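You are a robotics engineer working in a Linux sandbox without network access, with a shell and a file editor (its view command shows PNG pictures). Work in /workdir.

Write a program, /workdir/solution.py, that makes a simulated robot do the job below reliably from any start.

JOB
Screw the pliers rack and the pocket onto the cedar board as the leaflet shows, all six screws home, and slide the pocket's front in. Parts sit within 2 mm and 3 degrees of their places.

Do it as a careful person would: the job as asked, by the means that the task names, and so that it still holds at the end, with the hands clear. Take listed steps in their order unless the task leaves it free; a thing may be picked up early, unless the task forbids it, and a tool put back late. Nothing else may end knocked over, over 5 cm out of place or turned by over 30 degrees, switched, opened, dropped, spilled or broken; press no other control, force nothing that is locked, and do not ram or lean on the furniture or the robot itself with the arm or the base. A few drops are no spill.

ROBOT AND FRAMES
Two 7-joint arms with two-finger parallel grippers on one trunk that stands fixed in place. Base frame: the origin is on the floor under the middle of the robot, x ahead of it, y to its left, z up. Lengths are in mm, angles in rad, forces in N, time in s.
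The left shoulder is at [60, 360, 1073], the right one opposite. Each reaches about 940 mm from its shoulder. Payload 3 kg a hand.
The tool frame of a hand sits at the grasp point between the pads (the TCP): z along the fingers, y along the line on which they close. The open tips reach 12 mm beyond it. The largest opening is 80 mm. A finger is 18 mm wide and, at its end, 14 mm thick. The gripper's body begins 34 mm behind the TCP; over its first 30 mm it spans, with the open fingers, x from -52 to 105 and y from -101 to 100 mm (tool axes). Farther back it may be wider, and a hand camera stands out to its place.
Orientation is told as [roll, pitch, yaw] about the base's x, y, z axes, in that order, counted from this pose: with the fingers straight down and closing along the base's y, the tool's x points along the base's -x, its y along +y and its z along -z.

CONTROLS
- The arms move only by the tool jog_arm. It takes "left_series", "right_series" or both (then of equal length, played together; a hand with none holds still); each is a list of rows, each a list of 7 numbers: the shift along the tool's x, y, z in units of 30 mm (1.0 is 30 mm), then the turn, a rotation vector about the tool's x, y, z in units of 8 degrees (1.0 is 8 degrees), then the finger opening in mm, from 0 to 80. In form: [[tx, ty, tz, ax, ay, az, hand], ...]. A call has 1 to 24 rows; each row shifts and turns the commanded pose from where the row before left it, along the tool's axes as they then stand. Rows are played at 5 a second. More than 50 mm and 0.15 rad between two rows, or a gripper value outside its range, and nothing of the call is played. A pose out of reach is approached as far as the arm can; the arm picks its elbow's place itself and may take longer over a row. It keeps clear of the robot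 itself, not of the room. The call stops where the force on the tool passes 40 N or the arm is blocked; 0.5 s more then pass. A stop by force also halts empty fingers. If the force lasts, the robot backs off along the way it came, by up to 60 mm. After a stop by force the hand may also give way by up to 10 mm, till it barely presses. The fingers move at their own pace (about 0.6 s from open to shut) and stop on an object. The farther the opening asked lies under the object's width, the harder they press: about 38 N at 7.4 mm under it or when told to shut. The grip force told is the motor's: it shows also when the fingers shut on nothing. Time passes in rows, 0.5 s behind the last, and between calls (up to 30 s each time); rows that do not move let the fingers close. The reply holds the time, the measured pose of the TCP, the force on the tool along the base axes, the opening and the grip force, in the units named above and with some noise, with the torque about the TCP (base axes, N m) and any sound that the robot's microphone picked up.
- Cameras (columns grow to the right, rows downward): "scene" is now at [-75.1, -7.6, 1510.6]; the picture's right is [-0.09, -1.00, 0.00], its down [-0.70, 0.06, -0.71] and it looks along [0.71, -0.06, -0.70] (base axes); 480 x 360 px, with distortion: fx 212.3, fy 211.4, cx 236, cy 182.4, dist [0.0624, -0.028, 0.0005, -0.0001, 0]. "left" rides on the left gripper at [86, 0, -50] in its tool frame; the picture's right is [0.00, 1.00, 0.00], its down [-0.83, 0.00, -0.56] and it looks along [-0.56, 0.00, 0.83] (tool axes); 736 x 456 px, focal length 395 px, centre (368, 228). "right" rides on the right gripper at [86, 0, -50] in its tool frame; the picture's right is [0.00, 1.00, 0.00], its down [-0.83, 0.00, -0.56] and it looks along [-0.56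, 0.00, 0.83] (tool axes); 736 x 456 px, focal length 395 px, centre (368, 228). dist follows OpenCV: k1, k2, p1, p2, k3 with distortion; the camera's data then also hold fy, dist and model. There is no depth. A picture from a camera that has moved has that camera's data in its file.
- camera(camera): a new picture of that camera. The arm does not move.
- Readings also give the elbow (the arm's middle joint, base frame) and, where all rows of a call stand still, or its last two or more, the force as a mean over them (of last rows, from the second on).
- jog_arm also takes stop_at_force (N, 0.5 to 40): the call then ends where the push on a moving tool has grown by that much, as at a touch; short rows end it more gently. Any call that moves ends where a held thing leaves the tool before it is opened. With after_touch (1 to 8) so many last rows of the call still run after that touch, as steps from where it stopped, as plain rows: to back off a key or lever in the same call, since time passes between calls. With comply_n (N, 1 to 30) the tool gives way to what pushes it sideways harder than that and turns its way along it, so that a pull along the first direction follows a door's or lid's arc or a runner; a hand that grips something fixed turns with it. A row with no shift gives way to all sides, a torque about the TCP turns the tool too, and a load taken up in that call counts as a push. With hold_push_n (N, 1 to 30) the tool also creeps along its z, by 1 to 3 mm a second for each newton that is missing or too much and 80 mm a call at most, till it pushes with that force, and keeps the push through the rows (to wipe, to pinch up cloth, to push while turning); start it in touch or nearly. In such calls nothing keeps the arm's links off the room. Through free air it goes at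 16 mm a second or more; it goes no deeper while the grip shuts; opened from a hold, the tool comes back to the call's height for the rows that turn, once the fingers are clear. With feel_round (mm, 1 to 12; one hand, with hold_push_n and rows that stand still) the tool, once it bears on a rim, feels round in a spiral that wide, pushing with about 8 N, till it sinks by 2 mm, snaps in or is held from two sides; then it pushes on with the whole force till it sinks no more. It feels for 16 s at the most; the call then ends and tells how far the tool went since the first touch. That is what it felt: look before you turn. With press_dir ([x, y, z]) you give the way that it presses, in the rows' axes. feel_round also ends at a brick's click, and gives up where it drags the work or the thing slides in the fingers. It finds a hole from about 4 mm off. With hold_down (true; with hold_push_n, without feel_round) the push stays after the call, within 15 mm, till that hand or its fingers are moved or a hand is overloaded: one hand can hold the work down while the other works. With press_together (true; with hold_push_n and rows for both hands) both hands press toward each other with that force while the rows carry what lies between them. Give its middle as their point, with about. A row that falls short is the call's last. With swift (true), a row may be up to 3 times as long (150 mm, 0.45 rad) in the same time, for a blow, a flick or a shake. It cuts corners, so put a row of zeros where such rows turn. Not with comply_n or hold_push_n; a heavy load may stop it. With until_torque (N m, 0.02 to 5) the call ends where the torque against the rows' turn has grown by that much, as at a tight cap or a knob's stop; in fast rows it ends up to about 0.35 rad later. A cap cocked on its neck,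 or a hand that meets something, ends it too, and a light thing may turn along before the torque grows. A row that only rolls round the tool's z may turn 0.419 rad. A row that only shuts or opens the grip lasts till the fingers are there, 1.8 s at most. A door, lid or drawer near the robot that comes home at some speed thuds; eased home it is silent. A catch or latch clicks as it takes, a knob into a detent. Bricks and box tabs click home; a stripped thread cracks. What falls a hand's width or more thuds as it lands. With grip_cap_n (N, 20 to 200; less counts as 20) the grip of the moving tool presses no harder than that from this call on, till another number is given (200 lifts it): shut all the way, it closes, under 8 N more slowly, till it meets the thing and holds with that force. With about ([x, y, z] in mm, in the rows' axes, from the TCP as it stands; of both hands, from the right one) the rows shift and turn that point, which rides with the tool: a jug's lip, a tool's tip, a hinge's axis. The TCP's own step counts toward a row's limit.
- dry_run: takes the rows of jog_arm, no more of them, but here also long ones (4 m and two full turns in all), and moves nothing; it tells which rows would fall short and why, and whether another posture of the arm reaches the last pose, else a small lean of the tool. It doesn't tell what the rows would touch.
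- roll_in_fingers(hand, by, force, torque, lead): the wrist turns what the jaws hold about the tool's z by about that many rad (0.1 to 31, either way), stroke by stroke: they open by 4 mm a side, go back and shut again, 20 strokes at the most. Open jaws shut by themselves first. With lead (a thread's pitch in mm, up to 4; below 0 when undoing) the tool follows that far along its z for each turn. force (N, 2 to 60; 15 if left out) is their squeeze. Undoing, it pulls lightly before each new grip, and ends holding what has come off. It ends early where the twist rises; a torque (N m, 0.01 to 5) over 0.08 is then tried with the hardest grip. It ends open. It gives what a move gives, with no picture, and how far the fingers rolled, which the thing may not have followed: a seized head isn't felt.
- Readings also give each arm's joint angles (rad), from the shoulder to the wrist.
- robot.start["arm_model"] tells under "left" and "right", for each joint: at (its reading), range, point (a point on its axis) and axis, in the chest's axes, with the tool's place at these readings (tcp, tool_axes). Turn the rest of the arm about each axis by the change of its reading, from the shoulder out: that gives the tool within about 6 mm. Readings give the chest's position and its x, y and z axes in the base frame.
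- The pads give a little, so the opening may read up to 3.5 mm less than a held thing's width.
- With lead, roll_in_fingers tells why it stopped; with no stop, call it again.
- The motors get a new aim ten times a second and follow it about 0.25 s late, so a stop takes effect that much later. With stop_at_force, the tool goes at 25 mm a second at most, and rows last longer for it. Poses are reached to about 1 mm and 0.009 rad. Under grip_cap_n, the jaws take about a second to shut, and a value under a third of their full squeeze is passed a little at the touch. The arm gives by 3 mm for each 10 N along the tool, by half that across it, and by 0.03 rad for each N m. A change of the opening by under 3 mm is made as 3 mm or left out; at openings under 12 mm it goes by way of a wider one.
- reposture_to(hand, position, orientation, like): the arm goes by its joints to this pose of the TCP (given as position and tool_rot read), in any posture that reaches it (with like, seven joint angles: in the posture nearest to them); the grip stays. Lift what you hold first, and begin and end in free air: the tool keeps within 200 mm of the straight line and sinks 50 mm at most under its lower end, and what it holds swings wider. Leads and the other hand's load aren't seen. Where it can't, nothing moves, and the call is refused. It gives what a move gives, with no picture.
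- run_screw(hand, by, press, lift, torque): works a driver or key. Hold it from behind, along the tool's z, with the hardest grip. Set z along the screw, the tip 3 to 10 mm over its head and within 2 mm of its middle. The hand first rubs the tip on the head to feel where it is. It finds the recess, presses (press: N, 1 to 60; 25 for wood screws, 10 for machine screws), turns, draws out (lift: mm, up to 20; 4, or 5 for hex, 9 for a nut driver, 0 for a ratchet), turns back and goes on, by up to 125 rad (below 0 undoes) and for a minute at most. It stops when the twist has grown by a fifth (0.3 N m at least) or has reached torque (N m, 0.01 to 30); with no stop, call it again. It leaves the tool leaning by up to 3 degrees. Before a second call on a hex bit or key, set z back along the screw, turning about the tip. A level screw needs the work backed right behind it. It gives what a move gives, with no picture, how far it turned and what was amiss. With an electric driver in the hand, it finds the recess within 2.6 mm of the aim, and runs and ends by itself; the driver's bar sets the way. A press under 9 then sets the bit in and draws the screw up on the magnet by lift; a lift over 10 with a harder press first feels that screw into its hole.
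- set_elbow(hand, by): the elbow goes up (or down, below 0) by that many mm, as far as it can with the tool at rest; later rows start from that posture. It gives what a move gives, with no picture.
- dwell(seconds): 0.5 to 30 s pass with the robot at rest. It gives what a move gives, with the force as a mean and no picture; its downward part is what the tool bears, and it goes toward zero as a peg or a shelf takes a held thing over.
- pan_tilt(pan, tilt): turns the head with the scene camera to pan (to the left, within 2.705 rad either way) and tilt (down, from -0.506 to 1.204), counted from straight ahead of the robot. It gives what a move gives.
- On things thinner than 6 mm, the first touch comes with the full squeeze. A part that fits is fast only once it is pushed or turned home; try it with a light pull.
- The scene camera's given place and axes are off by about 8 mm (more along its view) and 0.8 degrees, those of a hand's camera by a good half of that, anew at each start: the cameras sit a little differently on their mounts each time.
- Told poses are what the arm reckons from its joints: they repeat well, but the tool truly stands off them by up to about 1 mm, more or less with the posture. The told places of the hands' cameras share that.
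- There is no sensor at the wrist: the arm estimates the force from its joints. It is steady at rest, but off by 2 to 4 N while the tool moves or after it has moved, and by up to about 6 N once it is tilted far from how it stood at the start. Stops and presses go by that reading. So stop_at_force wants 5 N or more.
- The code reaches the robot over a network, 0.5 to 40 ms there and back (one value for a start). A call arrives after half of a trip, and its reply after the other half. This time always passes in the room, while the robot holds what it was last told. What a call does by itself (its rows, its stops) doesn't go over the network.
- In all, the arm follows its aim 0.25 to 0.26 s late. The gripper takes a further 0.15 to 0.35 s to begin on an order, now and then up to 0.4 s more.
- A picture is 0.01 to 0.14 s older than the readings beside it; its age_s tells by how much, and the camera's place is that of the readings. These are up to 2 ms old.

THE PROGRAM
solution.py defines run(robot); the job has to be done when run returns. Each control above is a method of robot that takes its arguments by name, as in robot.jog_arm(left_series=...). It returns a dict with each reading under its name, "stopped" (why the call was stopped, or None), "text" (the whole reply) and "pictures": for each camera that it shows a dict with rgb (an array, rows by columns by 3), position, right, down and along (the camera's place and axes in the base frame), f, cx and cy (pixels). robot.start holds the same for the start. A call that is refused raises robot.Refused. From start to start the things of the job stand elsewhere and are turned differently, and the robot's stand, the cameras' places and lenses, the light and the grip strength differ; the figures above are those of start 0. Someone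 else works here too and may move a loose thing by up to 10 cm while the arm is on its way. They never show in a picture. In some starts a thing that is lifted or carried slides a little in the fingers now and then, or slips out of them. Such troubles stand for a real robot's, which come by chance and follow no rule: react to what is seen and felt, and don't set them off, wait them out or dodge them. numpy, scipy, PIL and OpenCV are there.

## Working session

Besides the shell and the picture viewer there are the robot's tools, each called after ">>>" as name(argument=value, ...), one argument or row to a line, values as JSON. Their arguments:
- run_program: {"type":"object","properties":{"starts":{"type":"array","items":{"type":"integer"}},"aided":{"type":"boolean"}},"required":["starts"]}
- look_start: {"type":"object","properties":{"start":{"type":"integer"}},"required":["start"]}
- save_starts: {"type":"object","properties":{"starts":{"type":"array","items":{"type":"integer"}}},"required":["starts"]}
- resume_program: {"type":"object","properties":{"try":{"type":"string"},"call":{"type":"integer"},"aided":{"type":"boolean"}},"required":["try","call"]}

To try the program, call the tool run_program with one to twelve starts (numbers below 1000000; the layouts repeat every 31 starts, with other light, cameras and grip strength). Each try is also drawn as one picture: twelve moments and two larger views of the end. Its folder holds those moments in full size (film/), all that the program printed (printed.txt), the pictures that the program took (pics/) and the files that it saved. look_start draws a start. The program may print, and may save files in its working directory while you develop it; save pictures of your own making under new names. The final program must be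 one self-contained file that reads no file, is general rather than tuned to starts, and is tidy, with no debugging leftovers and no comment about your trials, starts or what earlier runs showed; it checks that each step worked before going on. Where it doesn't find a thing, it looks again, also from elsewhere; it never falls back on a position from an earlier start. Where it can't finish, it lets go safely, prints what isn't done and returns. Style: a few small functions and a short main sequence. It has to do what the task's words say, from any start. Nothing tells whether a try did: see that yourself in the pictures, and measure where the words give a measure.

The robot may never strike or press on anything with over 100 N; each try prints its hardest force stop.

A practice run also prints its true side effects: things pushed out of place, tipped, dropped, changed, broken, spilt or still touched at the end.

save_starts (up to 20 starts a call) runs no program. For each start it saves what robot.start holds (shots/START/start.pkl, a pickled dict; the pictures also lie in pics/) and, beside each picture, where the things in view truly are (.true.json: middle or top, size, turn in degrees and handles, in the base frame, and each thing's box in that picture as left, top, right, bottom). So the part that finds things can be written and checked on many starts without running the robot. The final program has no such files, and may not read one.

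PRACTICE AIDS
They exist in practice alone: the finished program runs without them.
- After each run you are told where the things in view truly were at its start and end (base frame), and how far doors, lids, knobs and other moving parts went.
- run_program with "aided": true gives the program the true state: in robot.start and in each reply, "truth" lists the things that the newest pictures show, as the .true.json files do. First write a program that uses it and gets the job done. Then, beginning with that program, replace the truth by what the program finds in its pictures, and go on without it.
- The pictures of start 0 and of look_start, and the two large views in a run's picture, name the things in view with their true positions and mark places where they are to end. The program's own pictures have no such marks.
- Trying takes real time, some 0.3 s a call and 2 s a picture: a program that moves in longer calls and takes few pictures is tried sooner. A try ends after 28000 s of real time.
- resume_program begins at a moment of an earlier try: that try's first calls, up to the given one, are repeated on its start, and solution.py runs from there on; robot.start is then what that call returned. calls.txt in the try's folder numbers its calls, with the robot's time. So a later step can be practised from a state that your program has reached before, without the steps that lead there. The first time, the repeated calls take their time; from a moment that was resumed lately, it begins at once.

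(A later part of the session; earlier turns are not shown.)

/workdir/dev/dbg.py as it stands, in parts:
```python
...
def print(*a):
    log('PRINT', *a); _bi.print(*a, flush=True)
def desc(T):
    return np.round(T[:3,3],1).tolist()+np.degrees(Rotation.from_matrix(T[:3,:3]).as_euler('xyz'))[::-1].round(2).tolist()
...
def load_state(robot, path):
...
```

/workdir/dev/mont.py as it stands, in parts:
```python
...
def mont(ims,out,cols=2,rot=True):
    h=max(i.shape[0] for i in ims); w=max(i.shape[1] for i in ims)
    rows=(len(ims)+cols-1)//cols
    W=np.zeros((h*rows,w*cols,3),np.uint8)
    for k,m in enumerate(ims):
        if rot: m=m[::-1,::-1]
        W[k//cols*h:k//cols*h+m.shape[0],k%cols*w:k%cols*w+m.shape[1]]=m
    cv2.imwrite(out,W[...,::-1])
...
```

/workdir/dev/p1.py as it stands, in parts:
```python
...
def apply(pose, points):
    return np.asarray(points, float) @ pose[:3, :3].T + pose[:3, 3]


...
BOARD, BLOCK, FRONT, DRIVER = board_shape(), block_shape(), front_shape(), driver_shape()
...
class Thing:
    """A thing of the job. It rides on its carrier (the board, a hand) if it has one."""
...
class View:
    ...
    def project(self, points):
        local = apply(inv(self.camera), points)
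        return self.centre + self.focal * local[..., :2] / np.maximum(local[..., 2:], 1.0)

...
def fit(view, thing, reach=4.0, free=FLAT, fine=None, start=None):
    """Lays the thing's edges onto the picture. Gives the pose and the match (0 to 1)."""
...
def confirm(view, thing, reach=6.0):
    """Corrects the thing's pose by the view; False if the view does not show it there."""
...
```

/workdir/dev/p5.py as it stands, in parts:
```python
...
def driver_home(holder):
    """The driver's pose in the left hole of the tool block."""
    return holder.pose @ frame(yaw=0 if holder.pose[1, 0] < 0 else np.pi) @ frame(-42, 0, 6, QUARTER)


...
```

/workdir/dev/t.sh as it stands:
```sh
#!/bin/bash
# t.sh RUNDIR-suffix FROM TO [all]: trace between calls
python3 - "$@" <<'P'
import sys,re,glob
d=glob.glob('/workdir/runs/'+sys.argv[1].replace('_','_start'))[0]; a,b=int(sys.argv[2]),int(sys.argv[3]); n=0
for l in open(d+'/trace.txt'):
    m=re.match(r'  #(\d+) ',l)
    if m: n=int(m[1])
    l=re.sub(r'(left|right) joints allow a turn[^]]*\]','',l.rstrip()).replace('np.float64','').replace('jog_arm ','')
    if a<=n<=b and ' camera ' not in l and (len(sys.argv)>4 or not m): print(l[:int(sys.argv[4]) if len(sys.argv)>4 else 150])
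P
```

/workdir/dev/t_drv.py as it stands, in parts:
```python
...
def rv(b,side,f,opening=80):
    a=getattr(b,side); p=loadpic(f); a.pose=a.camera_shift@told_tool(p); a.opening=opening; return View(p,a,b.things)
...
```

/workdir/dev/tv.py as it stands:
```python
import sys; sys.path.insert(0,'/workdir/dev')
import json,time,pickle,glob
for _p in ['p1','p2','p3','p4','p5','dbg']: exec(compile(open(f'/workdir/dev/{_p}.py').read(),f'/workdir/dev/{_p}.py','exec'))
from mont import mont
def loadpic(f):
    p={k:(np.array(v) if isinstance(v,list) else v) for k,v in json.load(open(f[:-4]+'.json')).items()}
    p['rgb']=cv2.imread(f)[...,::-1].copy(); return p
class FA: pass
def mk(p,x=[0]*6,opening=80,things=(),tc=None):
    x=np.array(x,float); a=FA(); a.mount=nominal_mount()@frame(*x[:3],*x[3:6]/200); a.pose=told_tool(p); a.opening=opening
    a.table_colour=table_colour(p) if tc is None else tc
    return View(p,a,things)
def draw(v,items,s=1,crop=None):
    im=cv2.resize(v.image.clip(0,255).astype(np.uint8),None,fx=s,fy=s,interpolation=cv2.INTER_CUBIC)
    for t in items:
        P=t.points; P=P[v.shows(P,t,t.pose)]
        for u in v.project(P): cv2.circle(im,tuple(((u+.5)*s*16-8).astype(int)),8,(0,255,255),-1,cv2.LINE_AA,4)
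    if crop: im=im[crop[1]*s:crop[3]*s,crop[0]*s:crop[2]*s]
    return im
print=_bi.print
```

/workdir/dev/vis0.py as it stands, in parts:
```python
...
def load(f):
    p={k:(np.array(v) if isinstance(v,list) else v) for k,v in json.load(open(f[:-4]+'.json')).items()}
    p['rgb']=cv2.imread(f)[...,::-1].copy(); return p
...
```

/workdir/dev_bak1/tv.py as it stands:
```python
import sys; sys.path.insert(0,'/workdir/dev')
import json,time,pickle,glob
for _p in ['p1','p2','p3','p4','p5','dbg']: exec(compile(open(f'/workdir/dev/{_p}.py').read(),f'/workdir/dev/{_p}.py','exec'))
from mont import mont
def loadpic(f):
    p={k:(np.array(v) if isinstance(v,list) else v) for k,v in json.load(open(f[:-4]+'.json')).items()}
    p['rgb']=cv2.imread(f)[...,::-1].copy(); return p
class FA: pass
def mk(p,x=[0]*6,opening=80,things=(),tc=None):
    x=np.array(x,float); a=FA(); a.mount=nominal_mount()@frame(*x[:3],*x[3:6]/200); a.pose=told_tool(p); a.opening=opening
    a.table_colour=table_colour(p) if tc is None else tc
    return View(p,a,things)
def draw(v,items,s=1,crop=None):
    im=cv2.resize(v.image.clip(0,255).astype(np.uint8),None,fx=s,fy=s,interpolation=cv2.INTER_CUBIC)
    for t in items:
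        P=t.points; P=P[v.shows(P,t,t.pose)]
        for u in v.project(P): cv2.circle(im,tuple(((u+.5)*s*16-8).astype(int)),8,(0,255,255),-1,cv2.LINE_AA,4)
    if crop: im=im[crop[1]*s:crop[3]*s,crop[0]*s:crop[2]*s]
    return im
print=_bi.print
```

View /workdir/pics/m.png

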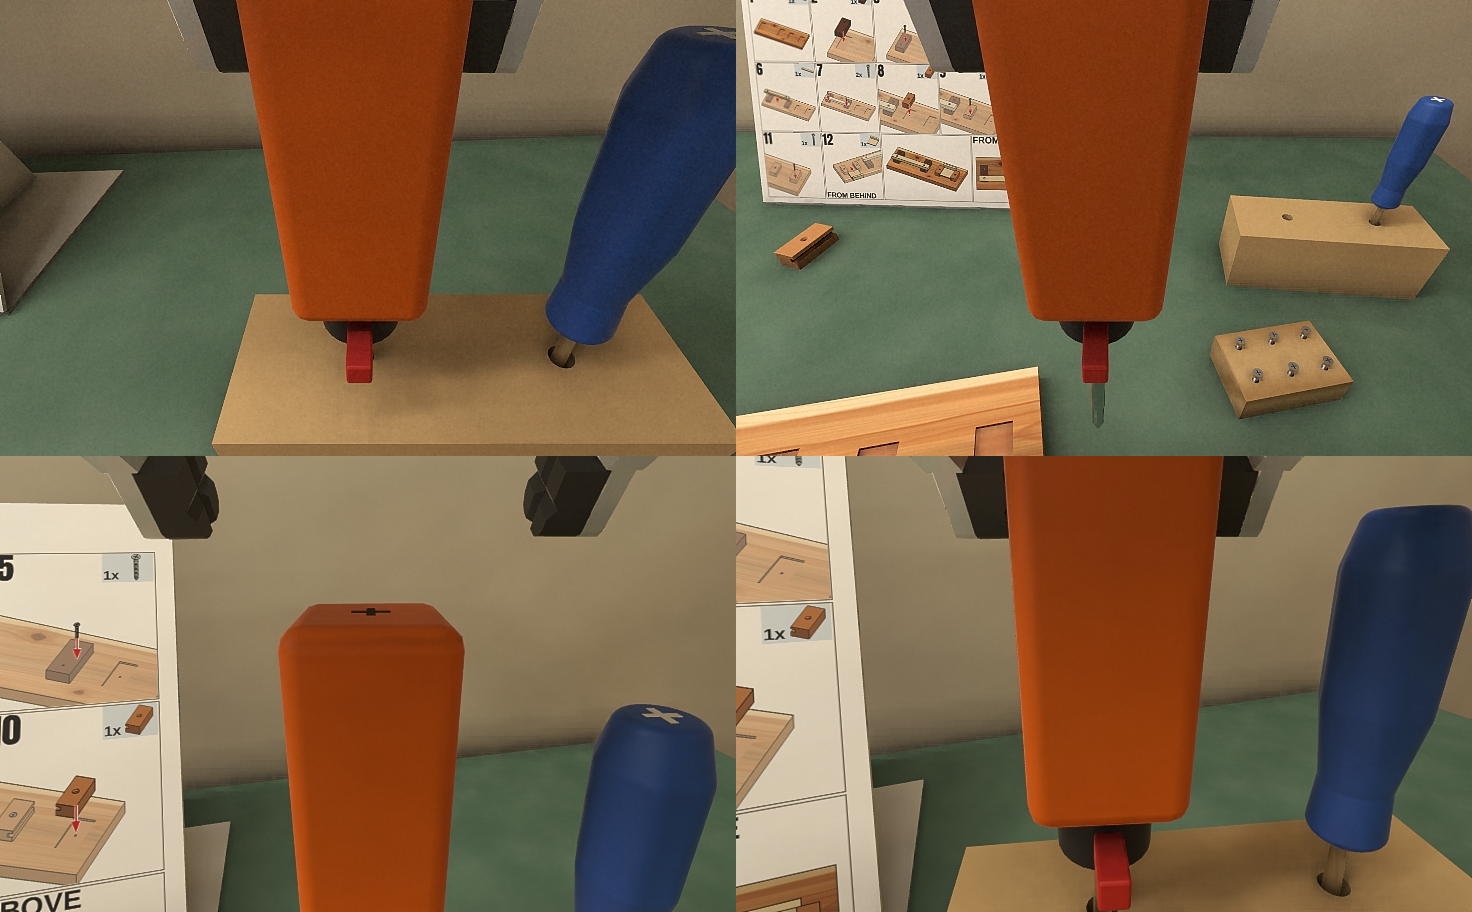

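```bash
cd /workdir; cat > dev/picks2.py <<'P'
import re,sys,glob,numpy as np
from scipy.spatial.transform import Rotation as R
pat=re.compile(r"#(\d+) jog_arm \{'right': (\d+)(.*?)\} t=\S+ \| (\[.*?\]) (\[.*?\]) F(\[.*?\]) T(\[.*?\])")
DOWN=np.diag([-1.,1,-1])
for d in sorted(sum([glob.glob(f'/workdir/runs/{a}*') for a in sys.argv[1:]],[])):
    L=open(d+'/trace.txt').read().split('\n'); print(d); tl=None; heads=[]; last=None; out=None
    for i,l in enumerate(L):
        if 'tip in tool' in l:
            new=np.array(eval(l.split('tip in tool')[1]))
            if out: print(out, 'pivot', (new-tl).round(1)); out=None
            tl=new
        if l.startswith('confirm screw stand'): st=eval(l[l.index('['):l.index(']')+1]); heads=[]
        if l.startswith('  head'):
            m=re.match(r'  head (\S+) (\S+) (\[.*?\]) (\S+)',l)
            if float(m[4])>.5:
                o=eval(m[3]); heads.append(np.array(st[:3])+R.from_euler('z',st[3],degrees=True).apply([float(m[1])+o[0],float(m[2])+o[1],37]))
        m=pat.search(l)
        if m and tl is not None:
            p,r=np.array(eval(m[4])),eval(m[5]); tip=p+R.from_euler('xyz',r).as_matrix()@DOWN@tl
            if 'picking' in L[i+1]:
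                h=min(heads,key=lambda p:p[0]-p[1]); Y=R.from_euler('z',-r[2])
                if not out: out=f'{m[1]} tilt {-r[1]:.2f} before {Y.apply(last-h).round(1)}'
                out+=f' {Y.apply(tip-h).round(1)} F{eval(m[6])[2]}'
            last=tip
P
python3 dev/picks2.py 021 022 023 025
```

```text
/workdir/runs/021_start26
192 tilt 0.30 before [0.2 0.1 3.3] [-0.   0.1 -3. ] F4.7 [ 1.2  0.5 -3.1] F7.2 [ 1.7  0.7 -3. ] F10.7 pivot [-0.   0.   0.3]
224 tilt 0.31 before [-0.1  0.2  3.2] [ 1.  -0.6 -3.1] F7.0 [ 1.3 -0.9 -3.1] F8.0 [ 1.5 -0.3 -3.2] F12.3 pivot [ 0.5 -0.2 -0.2]
301 tilt 0.32 before [-0.1  0.3  3.1] [ 0.3 -1.2 -2.9] F5.4 [ 1.1 -1.  -2.8] F8.5 [ 1.1 -1.  -2.8] F8.8 pivot [ 0.6 -0.1  0. ]
/workdir/runs/022_start26
302 tilt 0.33 before [-0.1  0.1  3. ] [ 0.3 -0.6 -2.9] F5.4 [ 0.8 -0.5 -3. ] F8.4 [ 1.  -0.4 -3. ] F6.7 pivot [ 0.5 -0.2 -0.1]
/workdir/runs/023_start26
300 tilt 0.32 before [-0.2  0.1  3.1] [ 0.7 -1.  -2.9] F7.9 [ 0.9 -0.5 -3. ] F9.2 [ 1.3 -0.4 -3. ] F8.7 pivot [ 0.5 -0.3 -0.2]
357 tilt 0.33 before [0.3 0.2 3.2] [ 0.2 -0.6 -3. ] F3.1 [ 0.5 -0.4 -3.2] F10.5 [ 1.  -0.4 -3.2] F8.6 pivot [ 1.  -0.1 -0.7]
/workdir/runs/025_start0
128 tilt 0.30 before [-0.3  0.1  3.5] [-0.4  0.9 -2.6] F4.0 [ 1.1  0.7 -2.6] F11.6 [ 1.1  0.7 -2.6] F7.3 pivot [ 1.6  0.1 -0.5]
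183 tilt 0.32 before [0.1 0.2 2.7] [ 1.4 -0.3 -2.4] F4.8 [ 2.1 -0.3 -2.5] F10.4 [ 2.4 -0.3 -2.5] F12.0 pivot [ 1.1 -0.3 -0.4]
273 tilt 0.33 before [ 0.2 -0.4  3.3] [-0.3 -0.4 -2.7] F6.2 [ 1.1 -0.9 -2.8] F11.0 [ 1.6 -0.5 -2.8] F8.7 pivot [ 3.1  0.  -1.2]
325 tilt 0.38 before [ 0.8 -0.8  3.1] [ 3.4 -2.  -0.4] F8.5 [ 0.7 -0.3 -9.2] F5.8 [ 2.  -2.5 -9.4] F8.7 pivot [ 0.7 -0.4 -0.4]
346 tilt 0.38 before [-0.1 -0.5  3. ] [ 2.8 -0.6 -0.2] F7.3 [ 0.6 -1.7 -6.4] F3.0 [ 1.  -1.8 -9.4] F6.7 pivot [-0.5 -0.3  0. ]
364 tilt 0.38 before [-0.2 -0.1  3.2] [ 3.3 -1.2 -0.4] F3.6 [ 1.8 -2.2 -9.3] F8.5 [ 1.8 -3.5 -9.4] F8.0 pivot [-1.8 -0.2  0.2]
384 tilt 0.36 before [-0.3 -0.3  2.3] [ 0.9 -1.2 -6.3] F4.3 [ 0.9 -2.  -9.2] F5.9 [ 1.  -3.  -9.3] F8.4 pivot [-0.4 -0.  -0. ]
/workdir/runs/025_start13
185 tilt 0.33 before [ 0.  -0.2  3. ] [ 0.  -0.5 -3.2] F5.3 [ 0.3  0.  -3.2] F10.0 [ 0.3 -0.3 -3.2] F7.9 pivot [ 0.6  0.2 -0.2]
254 tilt 0.33 before [-0.6 -0.4  3.3] [-1.1  0.  -3.1] F3.9 [-0.8  0.1 -3.1] F8.8 [-0.4  0.  -3.1] F8.7 pivot [ 0.3 -0.  -0.1]
333 tilt 0.34 before [-0.1  0.2  3. ] [-0.2  1.  -3.3] F5.2 [ 0.3  1.  -3.3] F9.8 [ 1.   0.8 -3.3] F11.9 pivot [ 1.4  0.1 -0.6]
386 tilt 0.35 before [-0.3 -0.1  3.1] [ 0.3 -0.2 -3.1] F3.6 [ 1.2 -0.3 -3.1] F8.3 [ 1.3 -0.3 -3.1] F9.3 pivot [ 0.1 -0.2 -0. ]
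/workdir/runs/025_start22
147 tilt 0.63 before [-0.1 -0.   3. ] [ 2.4 -2.  -0.3] F8.0 [ 0.3 -0.1 -8.8] F-0.7 [ 0.9 -3.  -9.1] F9.4 pivot [-3.2 -1.7  2.2]
166 tilt 0.61 before [-0.1  0.1  3.3] [ 1.2  1.1 -0.5] F7.3 [ 2.7  1.1 -0.6] F6.8 [ 0.8  0.2 -9. ] F3.8 pivot [ 0.2  0.1 -0.4]
/workdir/runs/025_start5
134 tilt 0.30 before [-0.2 -0.1  2.7] [ 0.8 -0.4 -1.5] F6.4 [ 2.2 -0.6 -2.5] F7.0 [ 2.1 -0.6 -2.5] F7.3 pivot [ 0.1  0.1 -0.1]
191 tilt 0.31 before [0.  0.3 2.8] [-0.1 -0.5 -2.5] F3.7 [ 1.  -0.5 -2.4] F9.4 [ 0.9  0.1 -2.5] F11.3 pivot [ 0. -0.  0.]
250 tilt 0.33 before [ 0.1 -0.   3.1] [ 2.7 -0.5 -0.5] F6.6 [ 3.  -0.8 -2.4] F10.2 [ 2.9 -0.9 -2.4] F8.8 pivot [ 0.3 -0.  -0.2]
304 tilt 0.33 before [ 0.4 -0.2  3.5] [ 2.1 -1.1 -0.5] F6.2 [ 1.6 -0.  -2.4] F11.2 [ 1.8 -0.  -2.4] F10.8 pivot [ 0.8 -0.1 -0.4]
405 tilt 0.34 before [-0.7  0.3  2.9] [ 1.3 -0.9 -0. ] F7.3 [-0.2 -0.5 -2.5] F9.8 [ 1.7 -0.4 -2.5] F10.1 pivot [ 0.  -0.3  0. ]
464 tilt 0.35 before [ 0.3 -0.   2.8] [1.9 0.8 0.1] F7.5 [ 4.5  0.9 -0. ] F7.9 [ 6.2 -0.2  0. ] F9.8 pivot [-0.2  0.   0.2]
484 tilt 0.34 before [ 0.1 -0.5  2.3] [ 1.6  0.3 -0.3] F7.2 [ 4.5  1.3 -0.4] F8.2 [ 6.2 -0.6  0.1] F8.6 pivot [-0.  -0.  -0.1]
```

```bash
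cd /workdir; dev/t.sh 025_22 110 138 200 | grep -v "^confirm" | cut -c1-200 | head -40; ls runs/025_start22/*.pkl; grep -n "true\|driver" runs/025_start22/printed.txt | head; ls runs/025_start22; ls shots | head -40 | tr '\n' ' '
```

```text
STATE 110
=== STEP drive a screw of the left spacer
  #111 {'left': 6} t=163.5 | [560.2, 450.5, 1079.3] [-0.004, 0.0, -0.003] F[-0.6, 0.1, 1.1] T[-0.11, -0.12, -0.05] o51.3 g0.1 
  #112 {'right': 11} t=166.7 | [797.5, -223.9, 1078.0] [-0.002, -0.045, -0.213] F[0.3, -1.0, -0.2] T[0.05, 0.23, -0.04] o80.0 g0.0 
driver tint [0.96966153 1.0014225  0.6174456 ]
  #114 {'right': 8} t=168.8 | [946.9, -209.8, 997.5] [0.004, -0.63, -0.213] F[0.9, 0.3, 2.7] T[-0.05, 0.33, -0.22] o80.0 g0.1 
driver in holder 0.6299999999999997 [-1.7, -0.9, 0.0, -0.18, 0.0, 0.0] 0.527027027027027
  #116 {'right': 6} t=170.6 | [945.8, -211.1, 949.8] [0.004, -0.628, -0.208] F[1.2, 1.5, 1.9] T[-0.2, 0.3, -0.22] o80.0 g0.1 
  #117 {'right': 3} t=171.9 | [944.9, -211.5, 950.2] [0.004, -0.628, -0.215] F[0.3, 0.6, 1.0] T[-0.06, 0.25, -0.38] o80.0 g0.1 
  #118 {'right': 4} t=173.2 | [944.8, -211.0, 942.0] [-0.009, -0.629, -0.21] F[0.1, 1.3, 0.8] T[-0.03, 0.18, -0.29] o80.0 g0.1 
  #119 {'right': 6} t=175.6 | [944.9, -211.0, 942.0] [-0.007, -0.629, -0.21] F[-0.1, 1.4, 0.6] T[-0.02, 0.17, -0.29] o42.4 g32.3 
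PRINT Trying to drive a screw of the left spacer: the driver is not seen in the fingers.
STATE 120
=== STEP get ready
  #121 {'left': 3} t=177.1 | [559.9, 450.2, 1079.6] [-0.004, 0.0, -0.003] F[-0.8, 1.1, 1.7] T[-0.21, -0.2, 0.21] o61.3 g0.0 
  #122 {'left': 5} t=178.6 | [559.7, 450.2, 1129.6] [-0.004, 0.0, -0.003] F[-1.9, -0.4, 0.0] T[0.03, -0.25, 0.18] o61.3 g0.1 
  #123 {'right': 3} t=180.2 | [944.8, -210.9, 942.0] [-0.009, -0.63, -0.209] F[0.0, 1.4, 0.7] T[-0.03, 0.19, -0.28] o52.4 g0.0 
  #124 {'right': 5} t=181.7 | [944.9, -210.9, 991.8] [-0.007, -0.628, -0.21] F[1.2, 0.2, 0.3] T[0.07, 0.17, -0.05] o52.4 g0.1 
  #125 {'left': 12, 'right': 12} t=184.7 | [561.6, 139.5, 1079.3] [0.002, 0.0, 0.002] F[-1.0, 1.6, 2.2] T[-0.17, -0.04, 0.08] o61.3 g0.0 | [560.1, -139.2, 1079.2] [-0.002, -0.007, -0.005] F[-0.5, -0.6
STATE 127
=== STEP drive a screw of the left spacer
  #128 {'left': 11} t=187.7 | [559.4, 450.7, 1080.2] [0.002, 0.0, 0.002] F[-1.5, -1.3, 0.8] T[0.14, -0.07, 0.16] o61.3 g0.1 
  #129 {'right': 10} t=190.8 | [796.4, -223.4, 1076.8] [0.003, -0.044, -0.199] F[0.1, 0.1, 1.8] T[-0.11, 0.18, -0.04] o80.0 g0.0 
driver tint [0.9686642  1.0081116  0.62328684]
  #131 {'right': 8} t=193.0 | [947.6, -210.8, 996.0] [0.0, -0.633, -0.208] F[0.4, 0.2, 1.5] T[-0.06, 0.02, -0.19] o80.0 g0.1 
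driver in holder 0.6299999999999997 [-2.3, -1.4, 0.0, -5.68, 0.0, 0.0] 0.6486486486486487
  #133 {'right': 6} t=194.8 | [945.1, -210.8, 950.1] [0.0, -0.628, -0.309] F[1.0, -1.1, 3.0] T[0.07, 0.33, -0.07] o80.0 g0.0 
  #134 {'right': 3} t=195.9 | [944.9, -212.1, 951.2] [0.002, -0.628, -0.309] F[0.3, -0.8, 2.8] T[0.2, 0.36, -0.09] o80.0 g0.2 
  #135 {'right': 5} t=197.4 | [944.9, -211.4, 941.4] [0.002, -0.628, -0.309] F[1.4, -0.5, 1.7] T[0.35, 0.36, -0.05] o80.0 g0.0 
  #136 {'right': 6} t=200.0 | [945.0, -211.5, 941.5] [0.0, -0.628, -0.309] F[1.5, -0.5, 1.8] T[0.33, 0.33, -0.05] o42.8 g32.1 
bias [-2.9, -2.3, 0.9, -0.01, 0.84, -0.93]
  #138 {'right': 8} t=202.1 | [944.6, -211.0, 1019.0] [0.002, -0.628, -0.309] F[0.7, 0.1, -1.8] T[0.02, 0.24, -0.1] o42.8 g31.7 
runs/025_start22/state_0.pkl
runs/025_start22/state_103.pkl
runs/025_start22/state_110.pkl
runs/025_start22/state_120.pkl
runs/025_start22/state_127.pkl
runs/025_start22/state_152.pkl
runs/025_start22/state_158.pkl
runs/025_start22/state_69.pkl
runs/025_start22/state_94.pkl
1:Trying to drive a screw of the left spacer: the driver is not seen in the fingers.
2:Trying to drive a screw of the left spacer: the driver is not seen in the fingers.
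calls.txt
film
film.png
pics
printed.txt
solution.py
state_0.pkl
state_103.pkl
state_110.pkl
state_120.pkl
state_127.pkl
state_152.pkl
state_158.pkl
state_69.pkl
state_94.pkl
trace.txt
0 1 10 11 12 13 14 15 16 17 18 19 2 20 21 22 23 24 25 26 27 28 29 3 30 31 32 33 4 5 6 7 8 9 
```

```bash
cd /workdir; python3 - <<'P'
import json,glob,numpy as np
for s in range(31):
    T={}
    for f in glob.glob(f'shots/{s}/**/*.true.json',recursive=True):
        d=json.load(open(f)); d=d if isinstance(d,list) else d.get('things',d)
        for t in d: T[t['name']]=t
    if s==22:
        for k,t in T.items():
            if 'driver' in k or 'block' in k and 'groov' not in k: print(t)
    d=[t for k,t in T.items() if 'driver' in k and ('elec' in k or 'cordless' in k or 'power' in k)]
    if d:
        c=np.array(d[0].get('centre',d[0].get('top'))); print(s,c[:2],round(np.hypot(c[0]-60,c[1]+360)),end=' | ')
P
cat > dev/t_d3.py <<'P'
from t_drv import *
R='/workdir/runs/025_start22/'
b=load_state(None,R+'state_110.pkl')
V=[rv(b,'right',R+f'pics/{n}_right.png',o) for n,o in [('119',80),('121',80),('126',42.4),('137',80),('139',80),('145',42.8),('153',42.8),('157',42.8)]]
ims=[]
for k in (0,3):
    confirm(V[k],b.holder,10); D=driver_home(b.holder); print(desc(D))
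    for v in V[k+1:k+3]:
        d=Thing(DRIVER,D); p,m=fit(v,d,6,('x','y')); print(desc(inv(D)@p),m)
        u=v.project(apply(D,[-21,0,80])).astype(int); im=draw(v,[d],2); x0=u[0]*2-330; ims.append(im[:,x0:x0+660])
mont(ims,'/workdir/pics/m.png',cols=4)
P
cd dev; python3 t_d3.py
```

```text
0 [ 900. -391.] 841 | 1 [ 811. -373.] 751 | 2 [ 928. -256.] 874 | 3 [ 899. -369.] 839 | 4 [ 839. -458.] 785 | 5 [ 752. -381.] 692 | 6 [ 825. -354.] 765 | 7 [ 868. -350.] 808 | 8 [ 796. -241.] 746 | 9 [ 918. -309.] 860 | 10 [ 808. -367.] 748 | 11 [ 833. -317.] 774 | 12 [ 820. -347.] 760 | 14 [ 833. -365.] 773 | 15 [ 829. -348.] 769 | 16 [ 822. -341.] 762 | 18 [ 861. -277.] 805 | 19 [ 880. -363.] 820 | 20 [ 875. -281.] 819 | 21 [ 741. -307.] 683 | {'name': 'cross screwdriver', 'centre': [931.0, -292.0, 841.0], 'size': [32.0, 28.0, 190.0], 'yaw': -102.0, 'tilt': 1, 'foot_top_z': [746.0, 936.0]}
{'name': 'electric cross screwdriver', 'centre': [947.0, -210.0, 899.0], 'size': [42.0, 42.0, 134.0], 'yaw': -102.0, 'tilt': 0, 'foot_top_z': [832.0, 966.0]}
22 [ 947. -210.] 900 | 23 [ 770. -317.] 711 | 24 [ 789. -315.] 730 | 25 [ 768. -464.] 716 | 26 [ 846. -279.] 790 | 28 [ 754. -265.] 700 | 30 [ 842. -424.] 785 | [946.9, -210.6, 746.0, -11.95, 0.0, 0.0]
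[-0.0, 0.4, 0.0, 0.0, 0.0, 0.0] 1.0
[-0.1, -0.9, 0.0, 0.0, 0.0, 0.0] 0.5353535353535354
[946.9, -210.8, 746.0, -12.01, 0.0, 0.0]
[-1.7, -0.8, 0.0, 0.0, 0.0, 0.0] 0.5
[-1.4, -0.1, 0.0, 0.0, 0.0, 0.0] 0.58
```

View /workdir/pics/m.png

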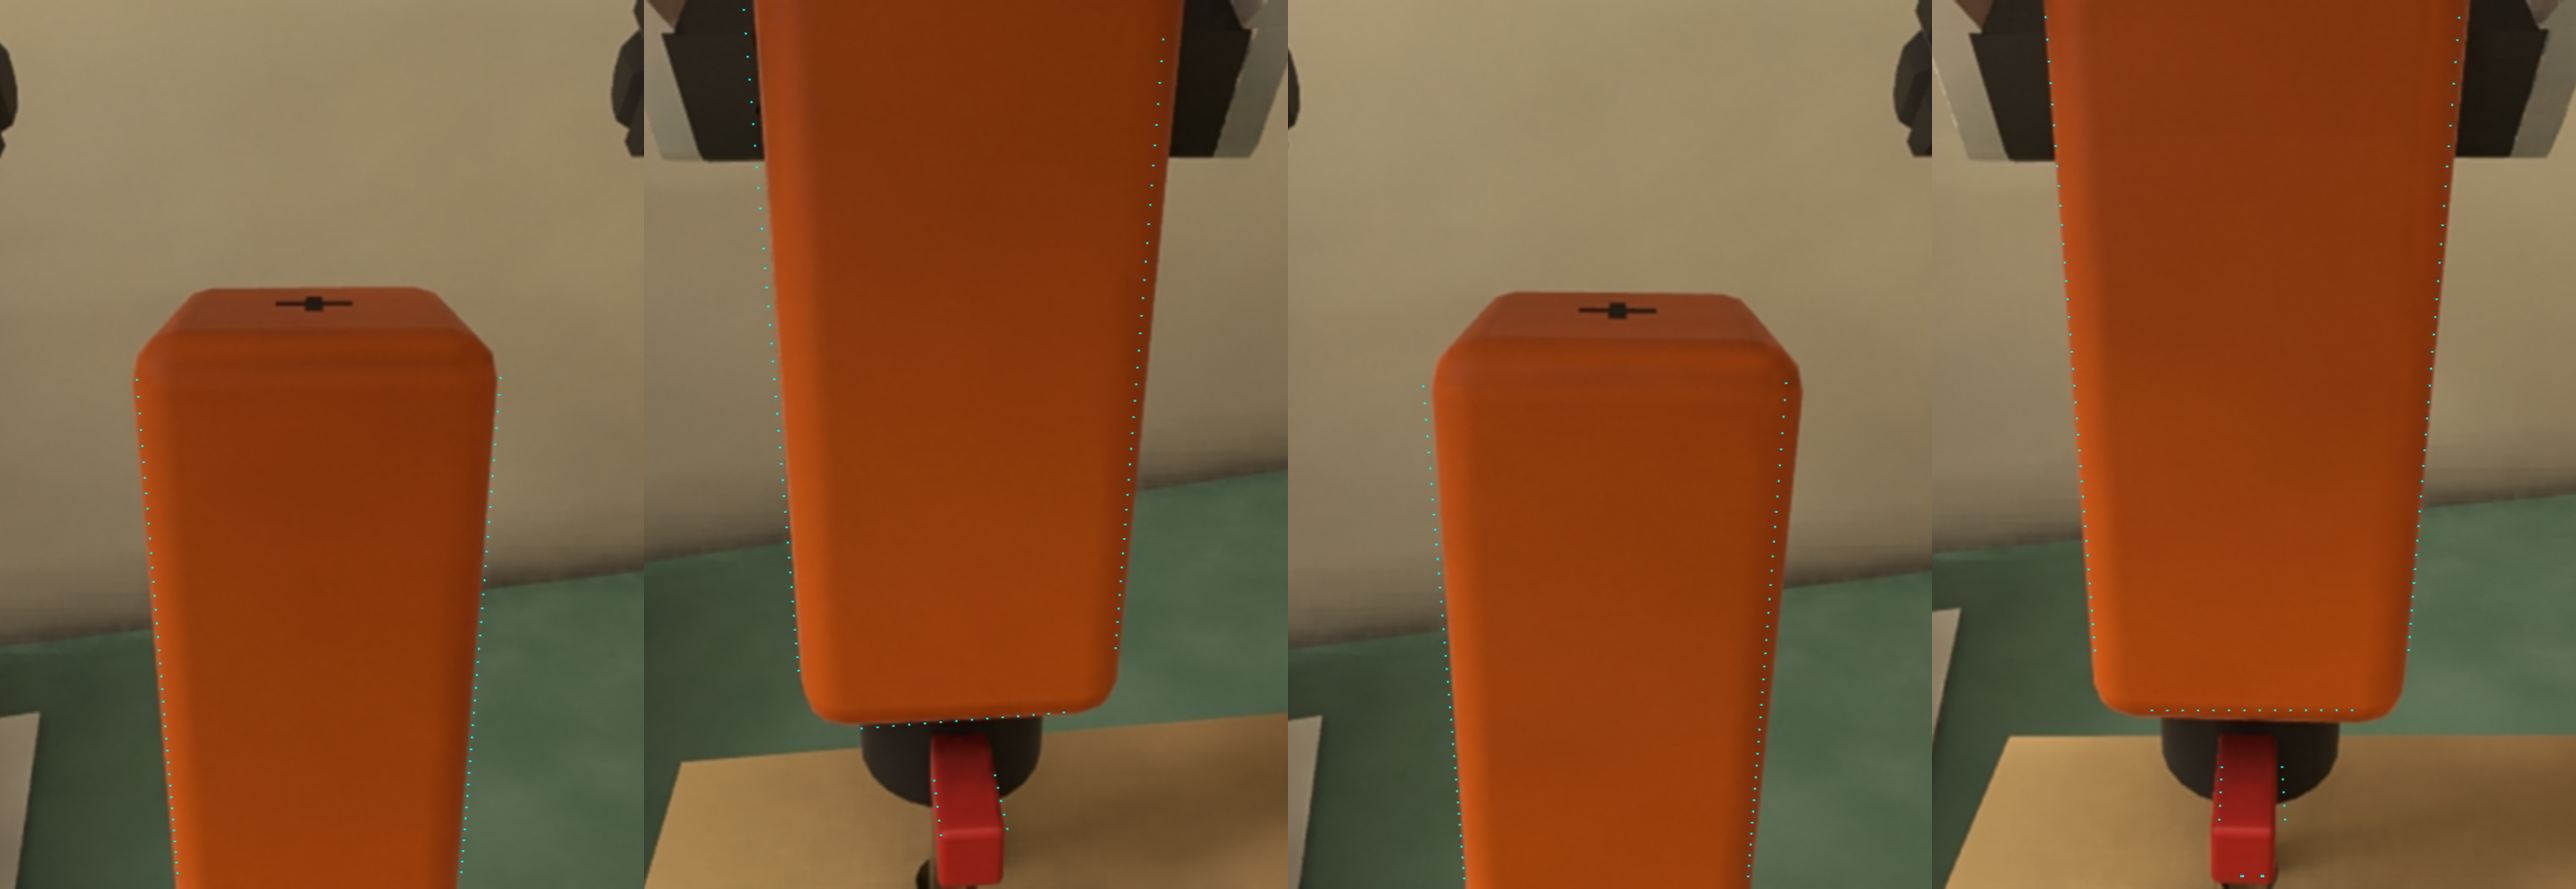

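```bash
cd /workdir; dev/t.sh 025_13 428 470 190 | cut -c1-190 | head -70; echo; dev/t.sh 025_13 85 100 | cut -c1-160
```

```text
driver [-2.1, 0.6, -0.1, -0.0, 0.63, 0.19] tip in tool [68.73, 0.73, 185.05]
confirm board [662.5, 3.9, 739.4, -89.14] [0.12 0.   0.91 0.82]
confirm pliers bar [641.1, 78.4, 775.4, -89.13] [0.17 0.   0.96 0.96]
local [-74.8, -20.3, 36.0, 0.01, 0.0, 0.0]
STATE 428
=== STEP place the left block
  #429 {'right': 11} t=629.8 | [559.2, -449.8, 1079.2] [-0.003, -0.007, -0.005] F[-2.8, 0.6, -1.3] T[-0.29, -0.3, -0.02] o41.9 g31.7 
  #430 {'left': 9} t=632.1 | [622.0, 486.9, 857.7] [-0.002, -0.15, -0.717] F[-0.8, -0.9, -0.1] T[0.12, 0.09, 0.2] o33.3 g0.1 
confirm grooved block [659.8, 460.8, 740.0, -0.3] [0.84 0.01 0.97 0.81]
  #432 {'left': 14} t=635.5 | [626.9, 427.4, 858.2] [0.002, -0.147, 0.686] F[-0.8, 0.4, 0.0] T[-0.02, -0.06, 0.16] o33.3 g0.1 
confirm grooved block [659.0, 461.9, 740.0, -0.33] [1.35 0.   0.96 0.87]
marks grooved block [0.169 0.015]
  #434 {'left': 14} t=638.9 | [721.2, 465.9, 857.6] [0.002, -0.147, -0.693] F[-1.5, -0.1, 0.5] T[0.07, -0.18, 0.24] o33.3 g0.0 
confirm grooved block [760.8, 439.4, 740.0, -179.67] [0.54 0.   0.97 0.78]
  #436 {'left': 14} t=642.2 | [728.8, 405.1, 858.5] [-0.007, -0.15, 0.703] F[-1.4, -0.3, 1.1] T[0.07, -0.13, 0.12] o33.3 g0.0 
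confirm grooved block [760.2, 440.6, 740.0, -179.67] [1.29 0.   0.99 0.85]
marks grooved block [0.134 0.016]
  #438 {'left': 9} t=644.6 | [658.2, 462.4, 802.4] [-0.005, 0.007, -0.005] F[-1.1, 0.1, 0.4] T[-0.02, 0.02, 0.11] o50.2 g0.0 
confirm grooved block [659.7, 461.6, 740.0, -0.36] [0.77 0.   0.9  0.19]
  #440 {'left': 4} t=646.0 | [659.7, 461.1, 784.0] [0.003, 0.005, -0.005] F[0.5, 0.6, 1.1] T[0.01, 0.14, 0.01] o50.2 g0.0 
  #441 {'left': 4} t=647.3 | [660.2, 462.1, 762.9] [0.002, -0.004, -0.006] F[-0.3, 0.2, 0.1] T[0.0, 0.02, 0.23] o50.2 g0.0 
  #442 {'left': 4, 'stop_at_force': 15} t=648.6 | [659.0, 461.0, 758.8] [0.002, -0.004, -0.006] F[-1.1, 0.5, 0.2] T[0.02, -0.09, 0.23] o50.2 g0.1 
  #443 {'left': 5} t=650.5 | [659.2, 461.0, 758.7] [-0.004, -0.002, -0.005] F[-1.3, -0.3, -0.2] T[0.02, -0.1, 0.22] o25.4 g31.9 
grasp [0.1, 0.2, 0.0, -0.33, 0.0, 0.0] [0.5, 0.8, -1.0, -0.4, 0.26, 0.15] 0.66
  #445 {'left': 6} t=652.2 | [658.7, 461.5, 798.2] [-0.004, -0.002, -0.005] F[0.2, -0.8, 0.4] T[0.08, 0.09, 0.11] o25.4 g32.7 
  #446 {'left': 17} t=656.1 | [651.8, -32.8, 813.5] [-0.001, -0.004, 0.02] F[0.1, 0.3, -0.2] T[-0.09, 0.16, 0.04] o25.4 g32.0 
hold grooved block [-0.2, 0.2, 0.8, 0.34, -1.04, -0.25] 0.56 0.85
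confirm board [661.8, 5.3, 741.1, -89.15] [2.28 0.   0.79 0.54]
  #448 {'left': 6} t=657.8 | [660.9, -57.8, 791.2] [0.002, 0.016, 0.019] F[-1.9, 0.0, 0.6] T[0.04, 0.0, 0.05] o25.7 g0.1  stops so far: 1, the hardest at 40 N stopped in row 5 (left hand): t
PRINT Trying to place the left block: the left hand has met something.
STATE 448
=== STEP get ready
  #449 {'left': 7} t=659.7 | [661.3, -58.1, 870.0] [0.002, 0.014, 0.019] F[-0.5, -0.9, 0.1] T[0.11, 0.04, 0.1] o0.0 g25.1  stops so far: 1, the hardest at 40 N
  #450 {'right': 2} t=660.6 | [559.2, -449.2, 1079.5] [-0.002, 0.0, -0.005] F[-0.9, -0.1, -1.2] T[-0.14, -0.03, 0.08] o41.9 g31.3  stops so far: 1, the hardest at 40 N
  #451 {'left': 9, 'right': 9} t=663.0 | [559.5, 139.6, 1079.8] [0.001, -0.002, -0.002] F[-0.6, -0.4, 0.7] T[0.07, 0.03, 0.15] o0.0 g24.9 | [560.3, -139.7, 1079.9] [-0.004, 0.0, 0.0] F[-1.1,
confirm board [662.4, 4.8, 741.9, -89.11] [1.12 0.   0.93 0.83]
confirm tool block [905.2, -460.4, 740.0, -94.57] [1.17 0.   0.96 0.87]
confirm screw stand [578.5, -358.4, 740.0, -72.49] [0.53 0.   1.   0.76]
confirm pocket front [848.0, 262.1, 740.0, -30.6] [1.02 0.   0.96 0.95]
confirm grooved block [760.0, 440.1, 740.0, -179.6] [0.48 0.   0.96 0.95]
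  #454 {'right': 11} t=666.0 | [559.1, -451.0, 1079.2] [0.002, 0.0, 0.002] F[-1.8, 1.1, -1.2] T[-0.21, -0.19, -0.08] o41.9 g31.6  stops so far: 1, the hardest at 40 N
put down grooved block [580.0, 240.0, 740.0, -0.06, 0.0, 0.0]
  #455 {'left': 10} t=668.6 | [578.7, 238.7, 797.4] [0.002, 0.019, 0.002] F[-0.5, -0.2, 1.1] T[0.11, 0.05, 0.13] o0.0 g25.4  stops so far: 1, the hardest at 40 N
PRINT Trying to get ready: the grooved block has slipped out of the fingers.
STATE 456
=== STEP get ready
  #457 {'left': 6} t=670.3 | [578.7, 237.9, 870.4] [0.002, 0.019, 0.002] F[-1.1, -0.3, -0.4] T[-0.04, 0.05, 0.05] o0.0 g25.3  stops so far: 1, the hardest at 40 N
  #458 {'right': 2} t=671.2 | [558.9, -450.3, 1079.3] [0.002, 0.0, 0.002] F[-1.6, 0.4, -2.2] T[-0.19, -0.19, -0.08] o41.9 g31.2  stops so far: 1, the hardest at 40 N
  #459 {'left': 9, 'right': 9} t=673.7 | [419.6, 261.2, 1140.0] [-0.004, -0.003, 0.003] F[-1.1, -0.3, 0.2] T[0.04, -0.17, 0.07] o0.0 g25.0 | [421.1, -259.5, 1140.4] [0.002, 0.0, 0.002] F[-2.
confirm board [662.4, 5.0, 742.6, -89.06] [0.72 0.   0.92 0.75]
confirm tool block [905.4, -460.9, 740.0, -94.44] [0.57 0.   0.96 0.  ]
confirm screw stand [578.1, -358.5, 740.0, -72.3] [0.43 0.   0.91 0.75]
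confirm pocket front [849.9, 263.0, 740.0, -28.57] [2.09 0.04 0.83 0.96]
confirm grooved block [760.9, 440.2, 740.0, -179.49] [0.95 0.   0.94 0.95]
  #462 {'left': 4, 'right': 4} t=676.4 | [500.4, 218.6, 1099.5] [0.0, 0.005, -0.005] F[0.1, -0.4, 0.9] T[0.09, 0.11, 0.32] o0.0 g25.2 | [500.0, -220.7, 1099.3] [0.0, 0.005, -0.009] F[-1.1, 0
  #465 {'left': 5, 'right': 5} t=679.1 | [539.3, 341.3, 1059.3] [0.0, 0.002, 0.0] F[-0.7, 0.2, 1.3] T[-0.04, 0.1, 0.2] o0.0 g25.0 | [539.5, -340.7, 1060.5] [-0.001, 0.002, 0.004] F[-0.4, 0.6
  #468 {'left': 7, 'right': 7} t=682.1 | [560.0, 139.2, 1079.4] [0.0, 0.002, 0.0] F[-0.3, 0.0, 0.6] T[0.1, -0.03, 0.17] o0.0 g24.7 | [560.6, -139.6, 1079.2] [-0.003, 0.0, -0.006] F[-2.0, -0.
PRINT Trying to get ready: not found: grooved block.
=== STEP clear the hands

grasp [-0.2, -0.6, 0.0, -0.25, 0.0, 0.0] [0.0, -0.9, -0.2, -0.02, -0.37, 0.44] 0.8
put down grooved block [760.0, 440.0, 740.0, 179.98, 0.0, 0.0]
hold grooved block [-0.0, 0.0, 0.4, 0.01, 0.64, 0.25] 0.81 0.89
confirm grooved block [851.4, 95.8, 740.0, 168.65] [8.9  0.06 0.35 0.29]
PRINT Trying to get ready: the grooved block is not where it was seen.
STATE 99
=== STEP get ready
```

```bash
cd /workdir; dev/t.sh 025_5 492 505 200 | cut -c1-200 | tail -22; echo; dev/t.sh 025_5 0 40 | cut -c1-160 | head -40
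```

```text
  #492 {'right': 2} t=755.9 | [459.4, -144.4, 1039.0] [-0.004, -0.342, 0.155] F[0.0, -2.2, -1.6] T[0.24, -0.02, -0.02] o42.1 g36.4 
  #493 {'left': 7, 'right': 7} t=757.9 | [419.4, 260.2, 1140.0] [-0.001, -0.004, 0.0] F[0.7, -0.4, 0.2] T[-0.1, 0.06, 0.02] o55.4 g0.1 | [420.0, -259.1, 1140.7] [-0.002, -0.002, 0.0] F[-0.6, -0.8, -1.
confirm board [676.9, -2.6, 739.4, -93.7] [1.04 0.   0.85 0.83]
confirm tool block [760.3, -419.3, 740.0, -72.31] [1.33 0.   0.96 0.84]
confirm screw stand [588.5, -277.0, 740.0, -91.84] [0. 0. 0. 0.]
confirm screw stand [588.5, -277.0, 740.0, -91.84] [0. 0. 0. 0.]
confirm pocket front [790.1, 331.5, 740.0, 45.43] [0.43 0.   0.87 0.9 ]
  #496 {'left': 4, 'right': 4} t=759.8 | [500.1, 219.4, 1099.4] [-0.002, 0.002, 0.0] F[1.6, 0.9, 2.1] T[-0.25, 0.12, 0.06] o55.4 g0.0 | [499.9, -220.5, 1099.5] [-0.002, 0.006, 0.0] F[-0.2, -1.6, -1.8]
  #499 {'left': 5, 'right': 5} t=762.0 | [540.4, 341.2, 1060.5] [-0.003, 0.0, 0.0] F[0.8, 0.3, 0.7] T[-0.36, 0.15, 0.04] o55.4 g0.1 | [540.4, -340.0, 1060.1] [-0.002, 0.006, 0.0] F[-1.6, -0.4, -1.0] T
found screw stand [961.4, 28.4, 740.0, -152.39] 0.88
STATE 501
=== STEP drive a screw of the right block
  #502 {'left': 6} t=764.3 | [559.7, 449.7, 1080.8] [0.005, -0.002, 0.0] F[1.3, -0.5, 1.6] T[-0.24, -0.22, -0.04] o55.4 g0.1 
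  #503 {'right': 17} t=768.2 | [782.9, 95.0, 1041.9] [-0.003, -0.325, 0.387] F[0.4, -0.6, -3.4] T[0.1, -0.03, -0.14] o42.1 g36.3 right hand out of reach, approached as far as the arm can: row 15 (row 
  #504 {'right': 2} t=768.9 | [782.9, 95.5, 1041.8] [-0.003, -0.326, 0.386] F[-0.2, -0.3, -2.5] T[-0.03, -0.08, -0.15] o42.1 g35.9 right hand out of reach, approached as far as the arm can: row 1 (row
PRINT Trying to drive a screw of the right block: the right hand does not get to its place.
=== STEP clear the hands
  #505 {'left': 3} t=770.5 | [559.8, 449.2, 1080.9] [0.005, -0.002, 0.0] F[1.0, -0.5, 0.6] T[-0.12, -0.13, 0.12] o65.5 g0.1 

STATE 0
=== STEP get ready
found board [767.8, -68.2, 740.0, -92.3] 1.68
found tool block [767.1, -417.7, 740.0, -71.93] 1.48
found screw stand [607.4, -275.6, 740.0, -84.35] 1.73
found pliers bar [642.8, -90.6, 740.0, -82.71] 1.72
found pocket front [792.4, 328.4, 740.0, 46.11] 1.65
found spacer [684.9, 257.0, 740.0, -14.13] 1.82
found spacer [610.7, 144.0, 740.0, -16.35] 1.79
found grooved block [738.6, 192.8, 740.0, -140.07] 1.77
found grooved block [891.9, 133.5, 740.0, -18.59] 1.73
calib right 20 [ 0.44 -0.59 -0.65  0.9  -1.3   1.3   2.87 -3.11 -1.96 -0.71] [0.09 0.24 0.42]
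calib left 19 [ 1.02  5.55  1.96  0.7   0.78  2.59  1.63  0.62 -1.34  0.67] [0.08 0.2  0.3 ]
lane [765.1, -72.6, 740.0, -92.32, 0.0, 0.0] [670.0, 10.0, 740.0, -94.0, 0.0, 0.0] 18.79302649878207
confirm spacer [619.1, 150.7, 740.0, -25.71] [10.79  0.16  0.15  0.  ]
PRINT Trying to get ready: the spacer is not where it was seen.
STATE 30
=== STEP get ready
confirm board [765.1, -72.0, 738.6, -92.66] [1.5  0.01 0.89 0.87]
confirm tool block [761.9, -421.2, 740.0, -72.34] [6.23 0.01 0.85 0.68]
confirm screw stand [603.9, -278.0, 740.0, -84.7] [4.23 0.01 0.99 0.8 ]
confirm pliers bar [640.1, -93.3, 740.0, -83.11] [3.84 0.01 0.95 0.91]
confirm pocket front [790.1, 331.7, 740.0, 45.44] [4.   0.01 0.94 0.9 ]
confirm spacer [684.4, 260.4, 740.0, -14.53] [3.44 0.01 0.98 0.92]
confirm grooved block [891.9, 133.5, 740.0, -18.59] [0. 0. 0. 0.]
confirm grooved block [886.8, 135.4, 740.0, -19.2] [5.43 0.01 0.74 0.94]
confirm grooved block [735.8, 187.3, 740.0, -140.93] [6.2  0.01 0.86 0.96]
found spacer [578.3, 235.5, 740.0, -23.5] 1.78
lane [765.1, -72.0, 738.6, -92.66, 0.0, 0.0] [670.0, 10.0, 738.6, -94.0, 0.0, 0.0] 18.609106363203068
confirm spacer [578.1, 235.7, 740.0, -23.49] [0.27 0.   0.83 0.67]
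```

```bash
cd /workdir; grep "#448 " runs/025_start13/trace.txt | cut -c150-700; grep -h "stopped in row" runs/*/trace.txt | sed 's/.*stopped in row [0-9]*//' | cut -c1-110 | sed 's/[0-9.]\+/N/g' | sort | uniq -c; grep -h -i "sound\|heard\|thud\|click" runs/*/trace.txt | sed 's/.* g[0-9.]* //' | cut -c1-160 | sed 's/[0-9.]\+/N/g' | sort | uniq -c | head; dev/t.sh 025_13 330 428 | grep -v "^confirm\|head" | cut -c1-150
```

```text
turn about the tool's z of: [4.712, -1.745] stops so far: 1, the hardest at 40 N stopped in row 5 (left hand): the force on the tool passed its limit at 40 N (the readings are from after the stop); the commanded pose is now the measured one
      1  (left hand): the force on the tool passed its limit at N N (the readings are from after the stop); the comma
      1  (right hand): it sank and bears again, or is held from two sides; the commanded pose is now the measured one
     23  (right hand): the force on the tool changed by as much as was asked; the commanded pose now lies on the row's
   picking -3.319018858530171
   picking -3.319018858530171
   picking -3.3190073326395577
driver [-1.5, 0.1, 0.1, -0.0, 0.43, 0.03] tip in tool [67.29, -0.02, 185.19]
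driver [0.3, 0.1, -0.2, 0.0, -0.08, 0.07] tip in tool [67.11, 0.1, 185.46]
place [0.0, -0.3, 0.0, 0.19, 0.0, 0.0]
   rests [-0.5  0.8 12. ]
   driving 12 [-0.2  0.8 11.7] 0.14
   driving 12 [-0.5  0.7 11.3] 0.16
   driving 12 [-0.4  1.  10.9] 0.16
   driving 12 [-0.5  1.  10.5] 0.13
   driving 12 [-0.4  0.9 10.2] 0.12
   driving 12 [-0.2  1.3 10. ] 0.12
   felt [-0.2  0.8  9. ]
   rests [-0.7  0.7  9.7]
   driving 12 [-0.5  0.8  8.6] 0.26
   driving 16 [-0.6  0.9  8. ] 0.2
   driving 16 [-0.6  0.9  6.8] 0.25
   driving 16 [-0.6  0.6  6.1] 0.23
   driving 16 [-0.5  0.6  5.6] 0.26
   driving 16 [-0.7  0.6  5.3] 0.25
   driving 16 [-0.7  0.6  5. ] 0.27
   driving 16 [-0.7  0.6  4.9] 0.26
   driving 22 [-0.5  0.6  3.7] 0.35
   driving 22 [-0.5  0.7  1.9] 0.36
   driving 22 [-0.6  0.4  0.8] 0.37
   driving 22 [-0.7  0.5 -0.2] 0.44
   driving 22 [-0.4  0.5 -0.5] 0.43
   driving 22 [-0.2  0.7 -0.8] 0.44
   driving 22 [-0.4  0.6 -1.2] 0.52
   driving 22 [-0.6  0.8 -1.4] 0.5
screwed [12.66  1.55  0.45]
driver [0.8, 0.4, -0.1, 0.0, -0.23, 0.13] tip in tool [66.4, 0.51, 185.82]
local [-74.9, -20.3, 36.0, -0.03, 0.0, 0.0]
STATE 376
=== STEP drive a screw of the bar
driver [-0.3, -0.2, 0.1, -0.0, 0.09, -0.08] tip in tool [66.64, 0.34, 185.61]
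   picking -3.1044035039235496
   picking -3.102271287741928
   picking -3.102271287741928
driver [-0.1, -0.2, -0.0, -0.0, 0.04, -0.07] tip in tool [66.76, 0.12, 185.59]
driver [0.1, 0.1, -0.1, 0.0, -0.03, 0.03] tip in tool [66.68, 0.18, 185.7]
   rests [-0.6 -0.4 12.6]
   driving 12 [-1.   0.3 12.1] 0.22
   driving 12 [-0.5  0.4 11.1] 0.27
   driving 12 [-0.8  0.4 10.5] 0.26
   driving 12 [-0.5  0.6 10.1] 0.25
   driving 12 [-0.6  0.5  9.6] 0.26
   driving 16 [-0.5  0.3  8.6] 0.3
   driving 16 [-0.5  0.2  7.9] 0.31
   driving 16 [-0.3  0.6  6.8] 0.32
   driving 16 [-0.3  0.6  6.4] 0.31
   driving 16 [-0.4  0.6  6.4] 0.32
   driving 22 [-0.3  0.6  4.9] 0.36
   driving 22 [-0.   0.6  3.2] 0.39
   driving 22 [-0.1  0.9  2.5] 0.41
   driving 22 [0.1 0.9 1.3] 0.44
   driving 22 [0.1 0.9 0.7] 0.44
   driving 22 [0.5 1.  0.3] 0.45
   driving 22 [ 0.5  0.6 -0.4] 0.49
   driving 22 [ 0.5  1.  -0.9] 0.53
   driving 22 [ 0.8  0.9 -1.3] 0.52
   driving 22 [ 0.8  1.  -1.4] 0.5
screwed [15.6   1.6   0.47]
driver [-2.1, 0.6, -0.1, -0.0, 0.63, 0.19] tip in tool [68.73, 0.73, 185.05]
local [-74.8, -20.3, 36.0, 0.01, 0.0, 0.0]
STATE 428
=== STEP place the left block
```

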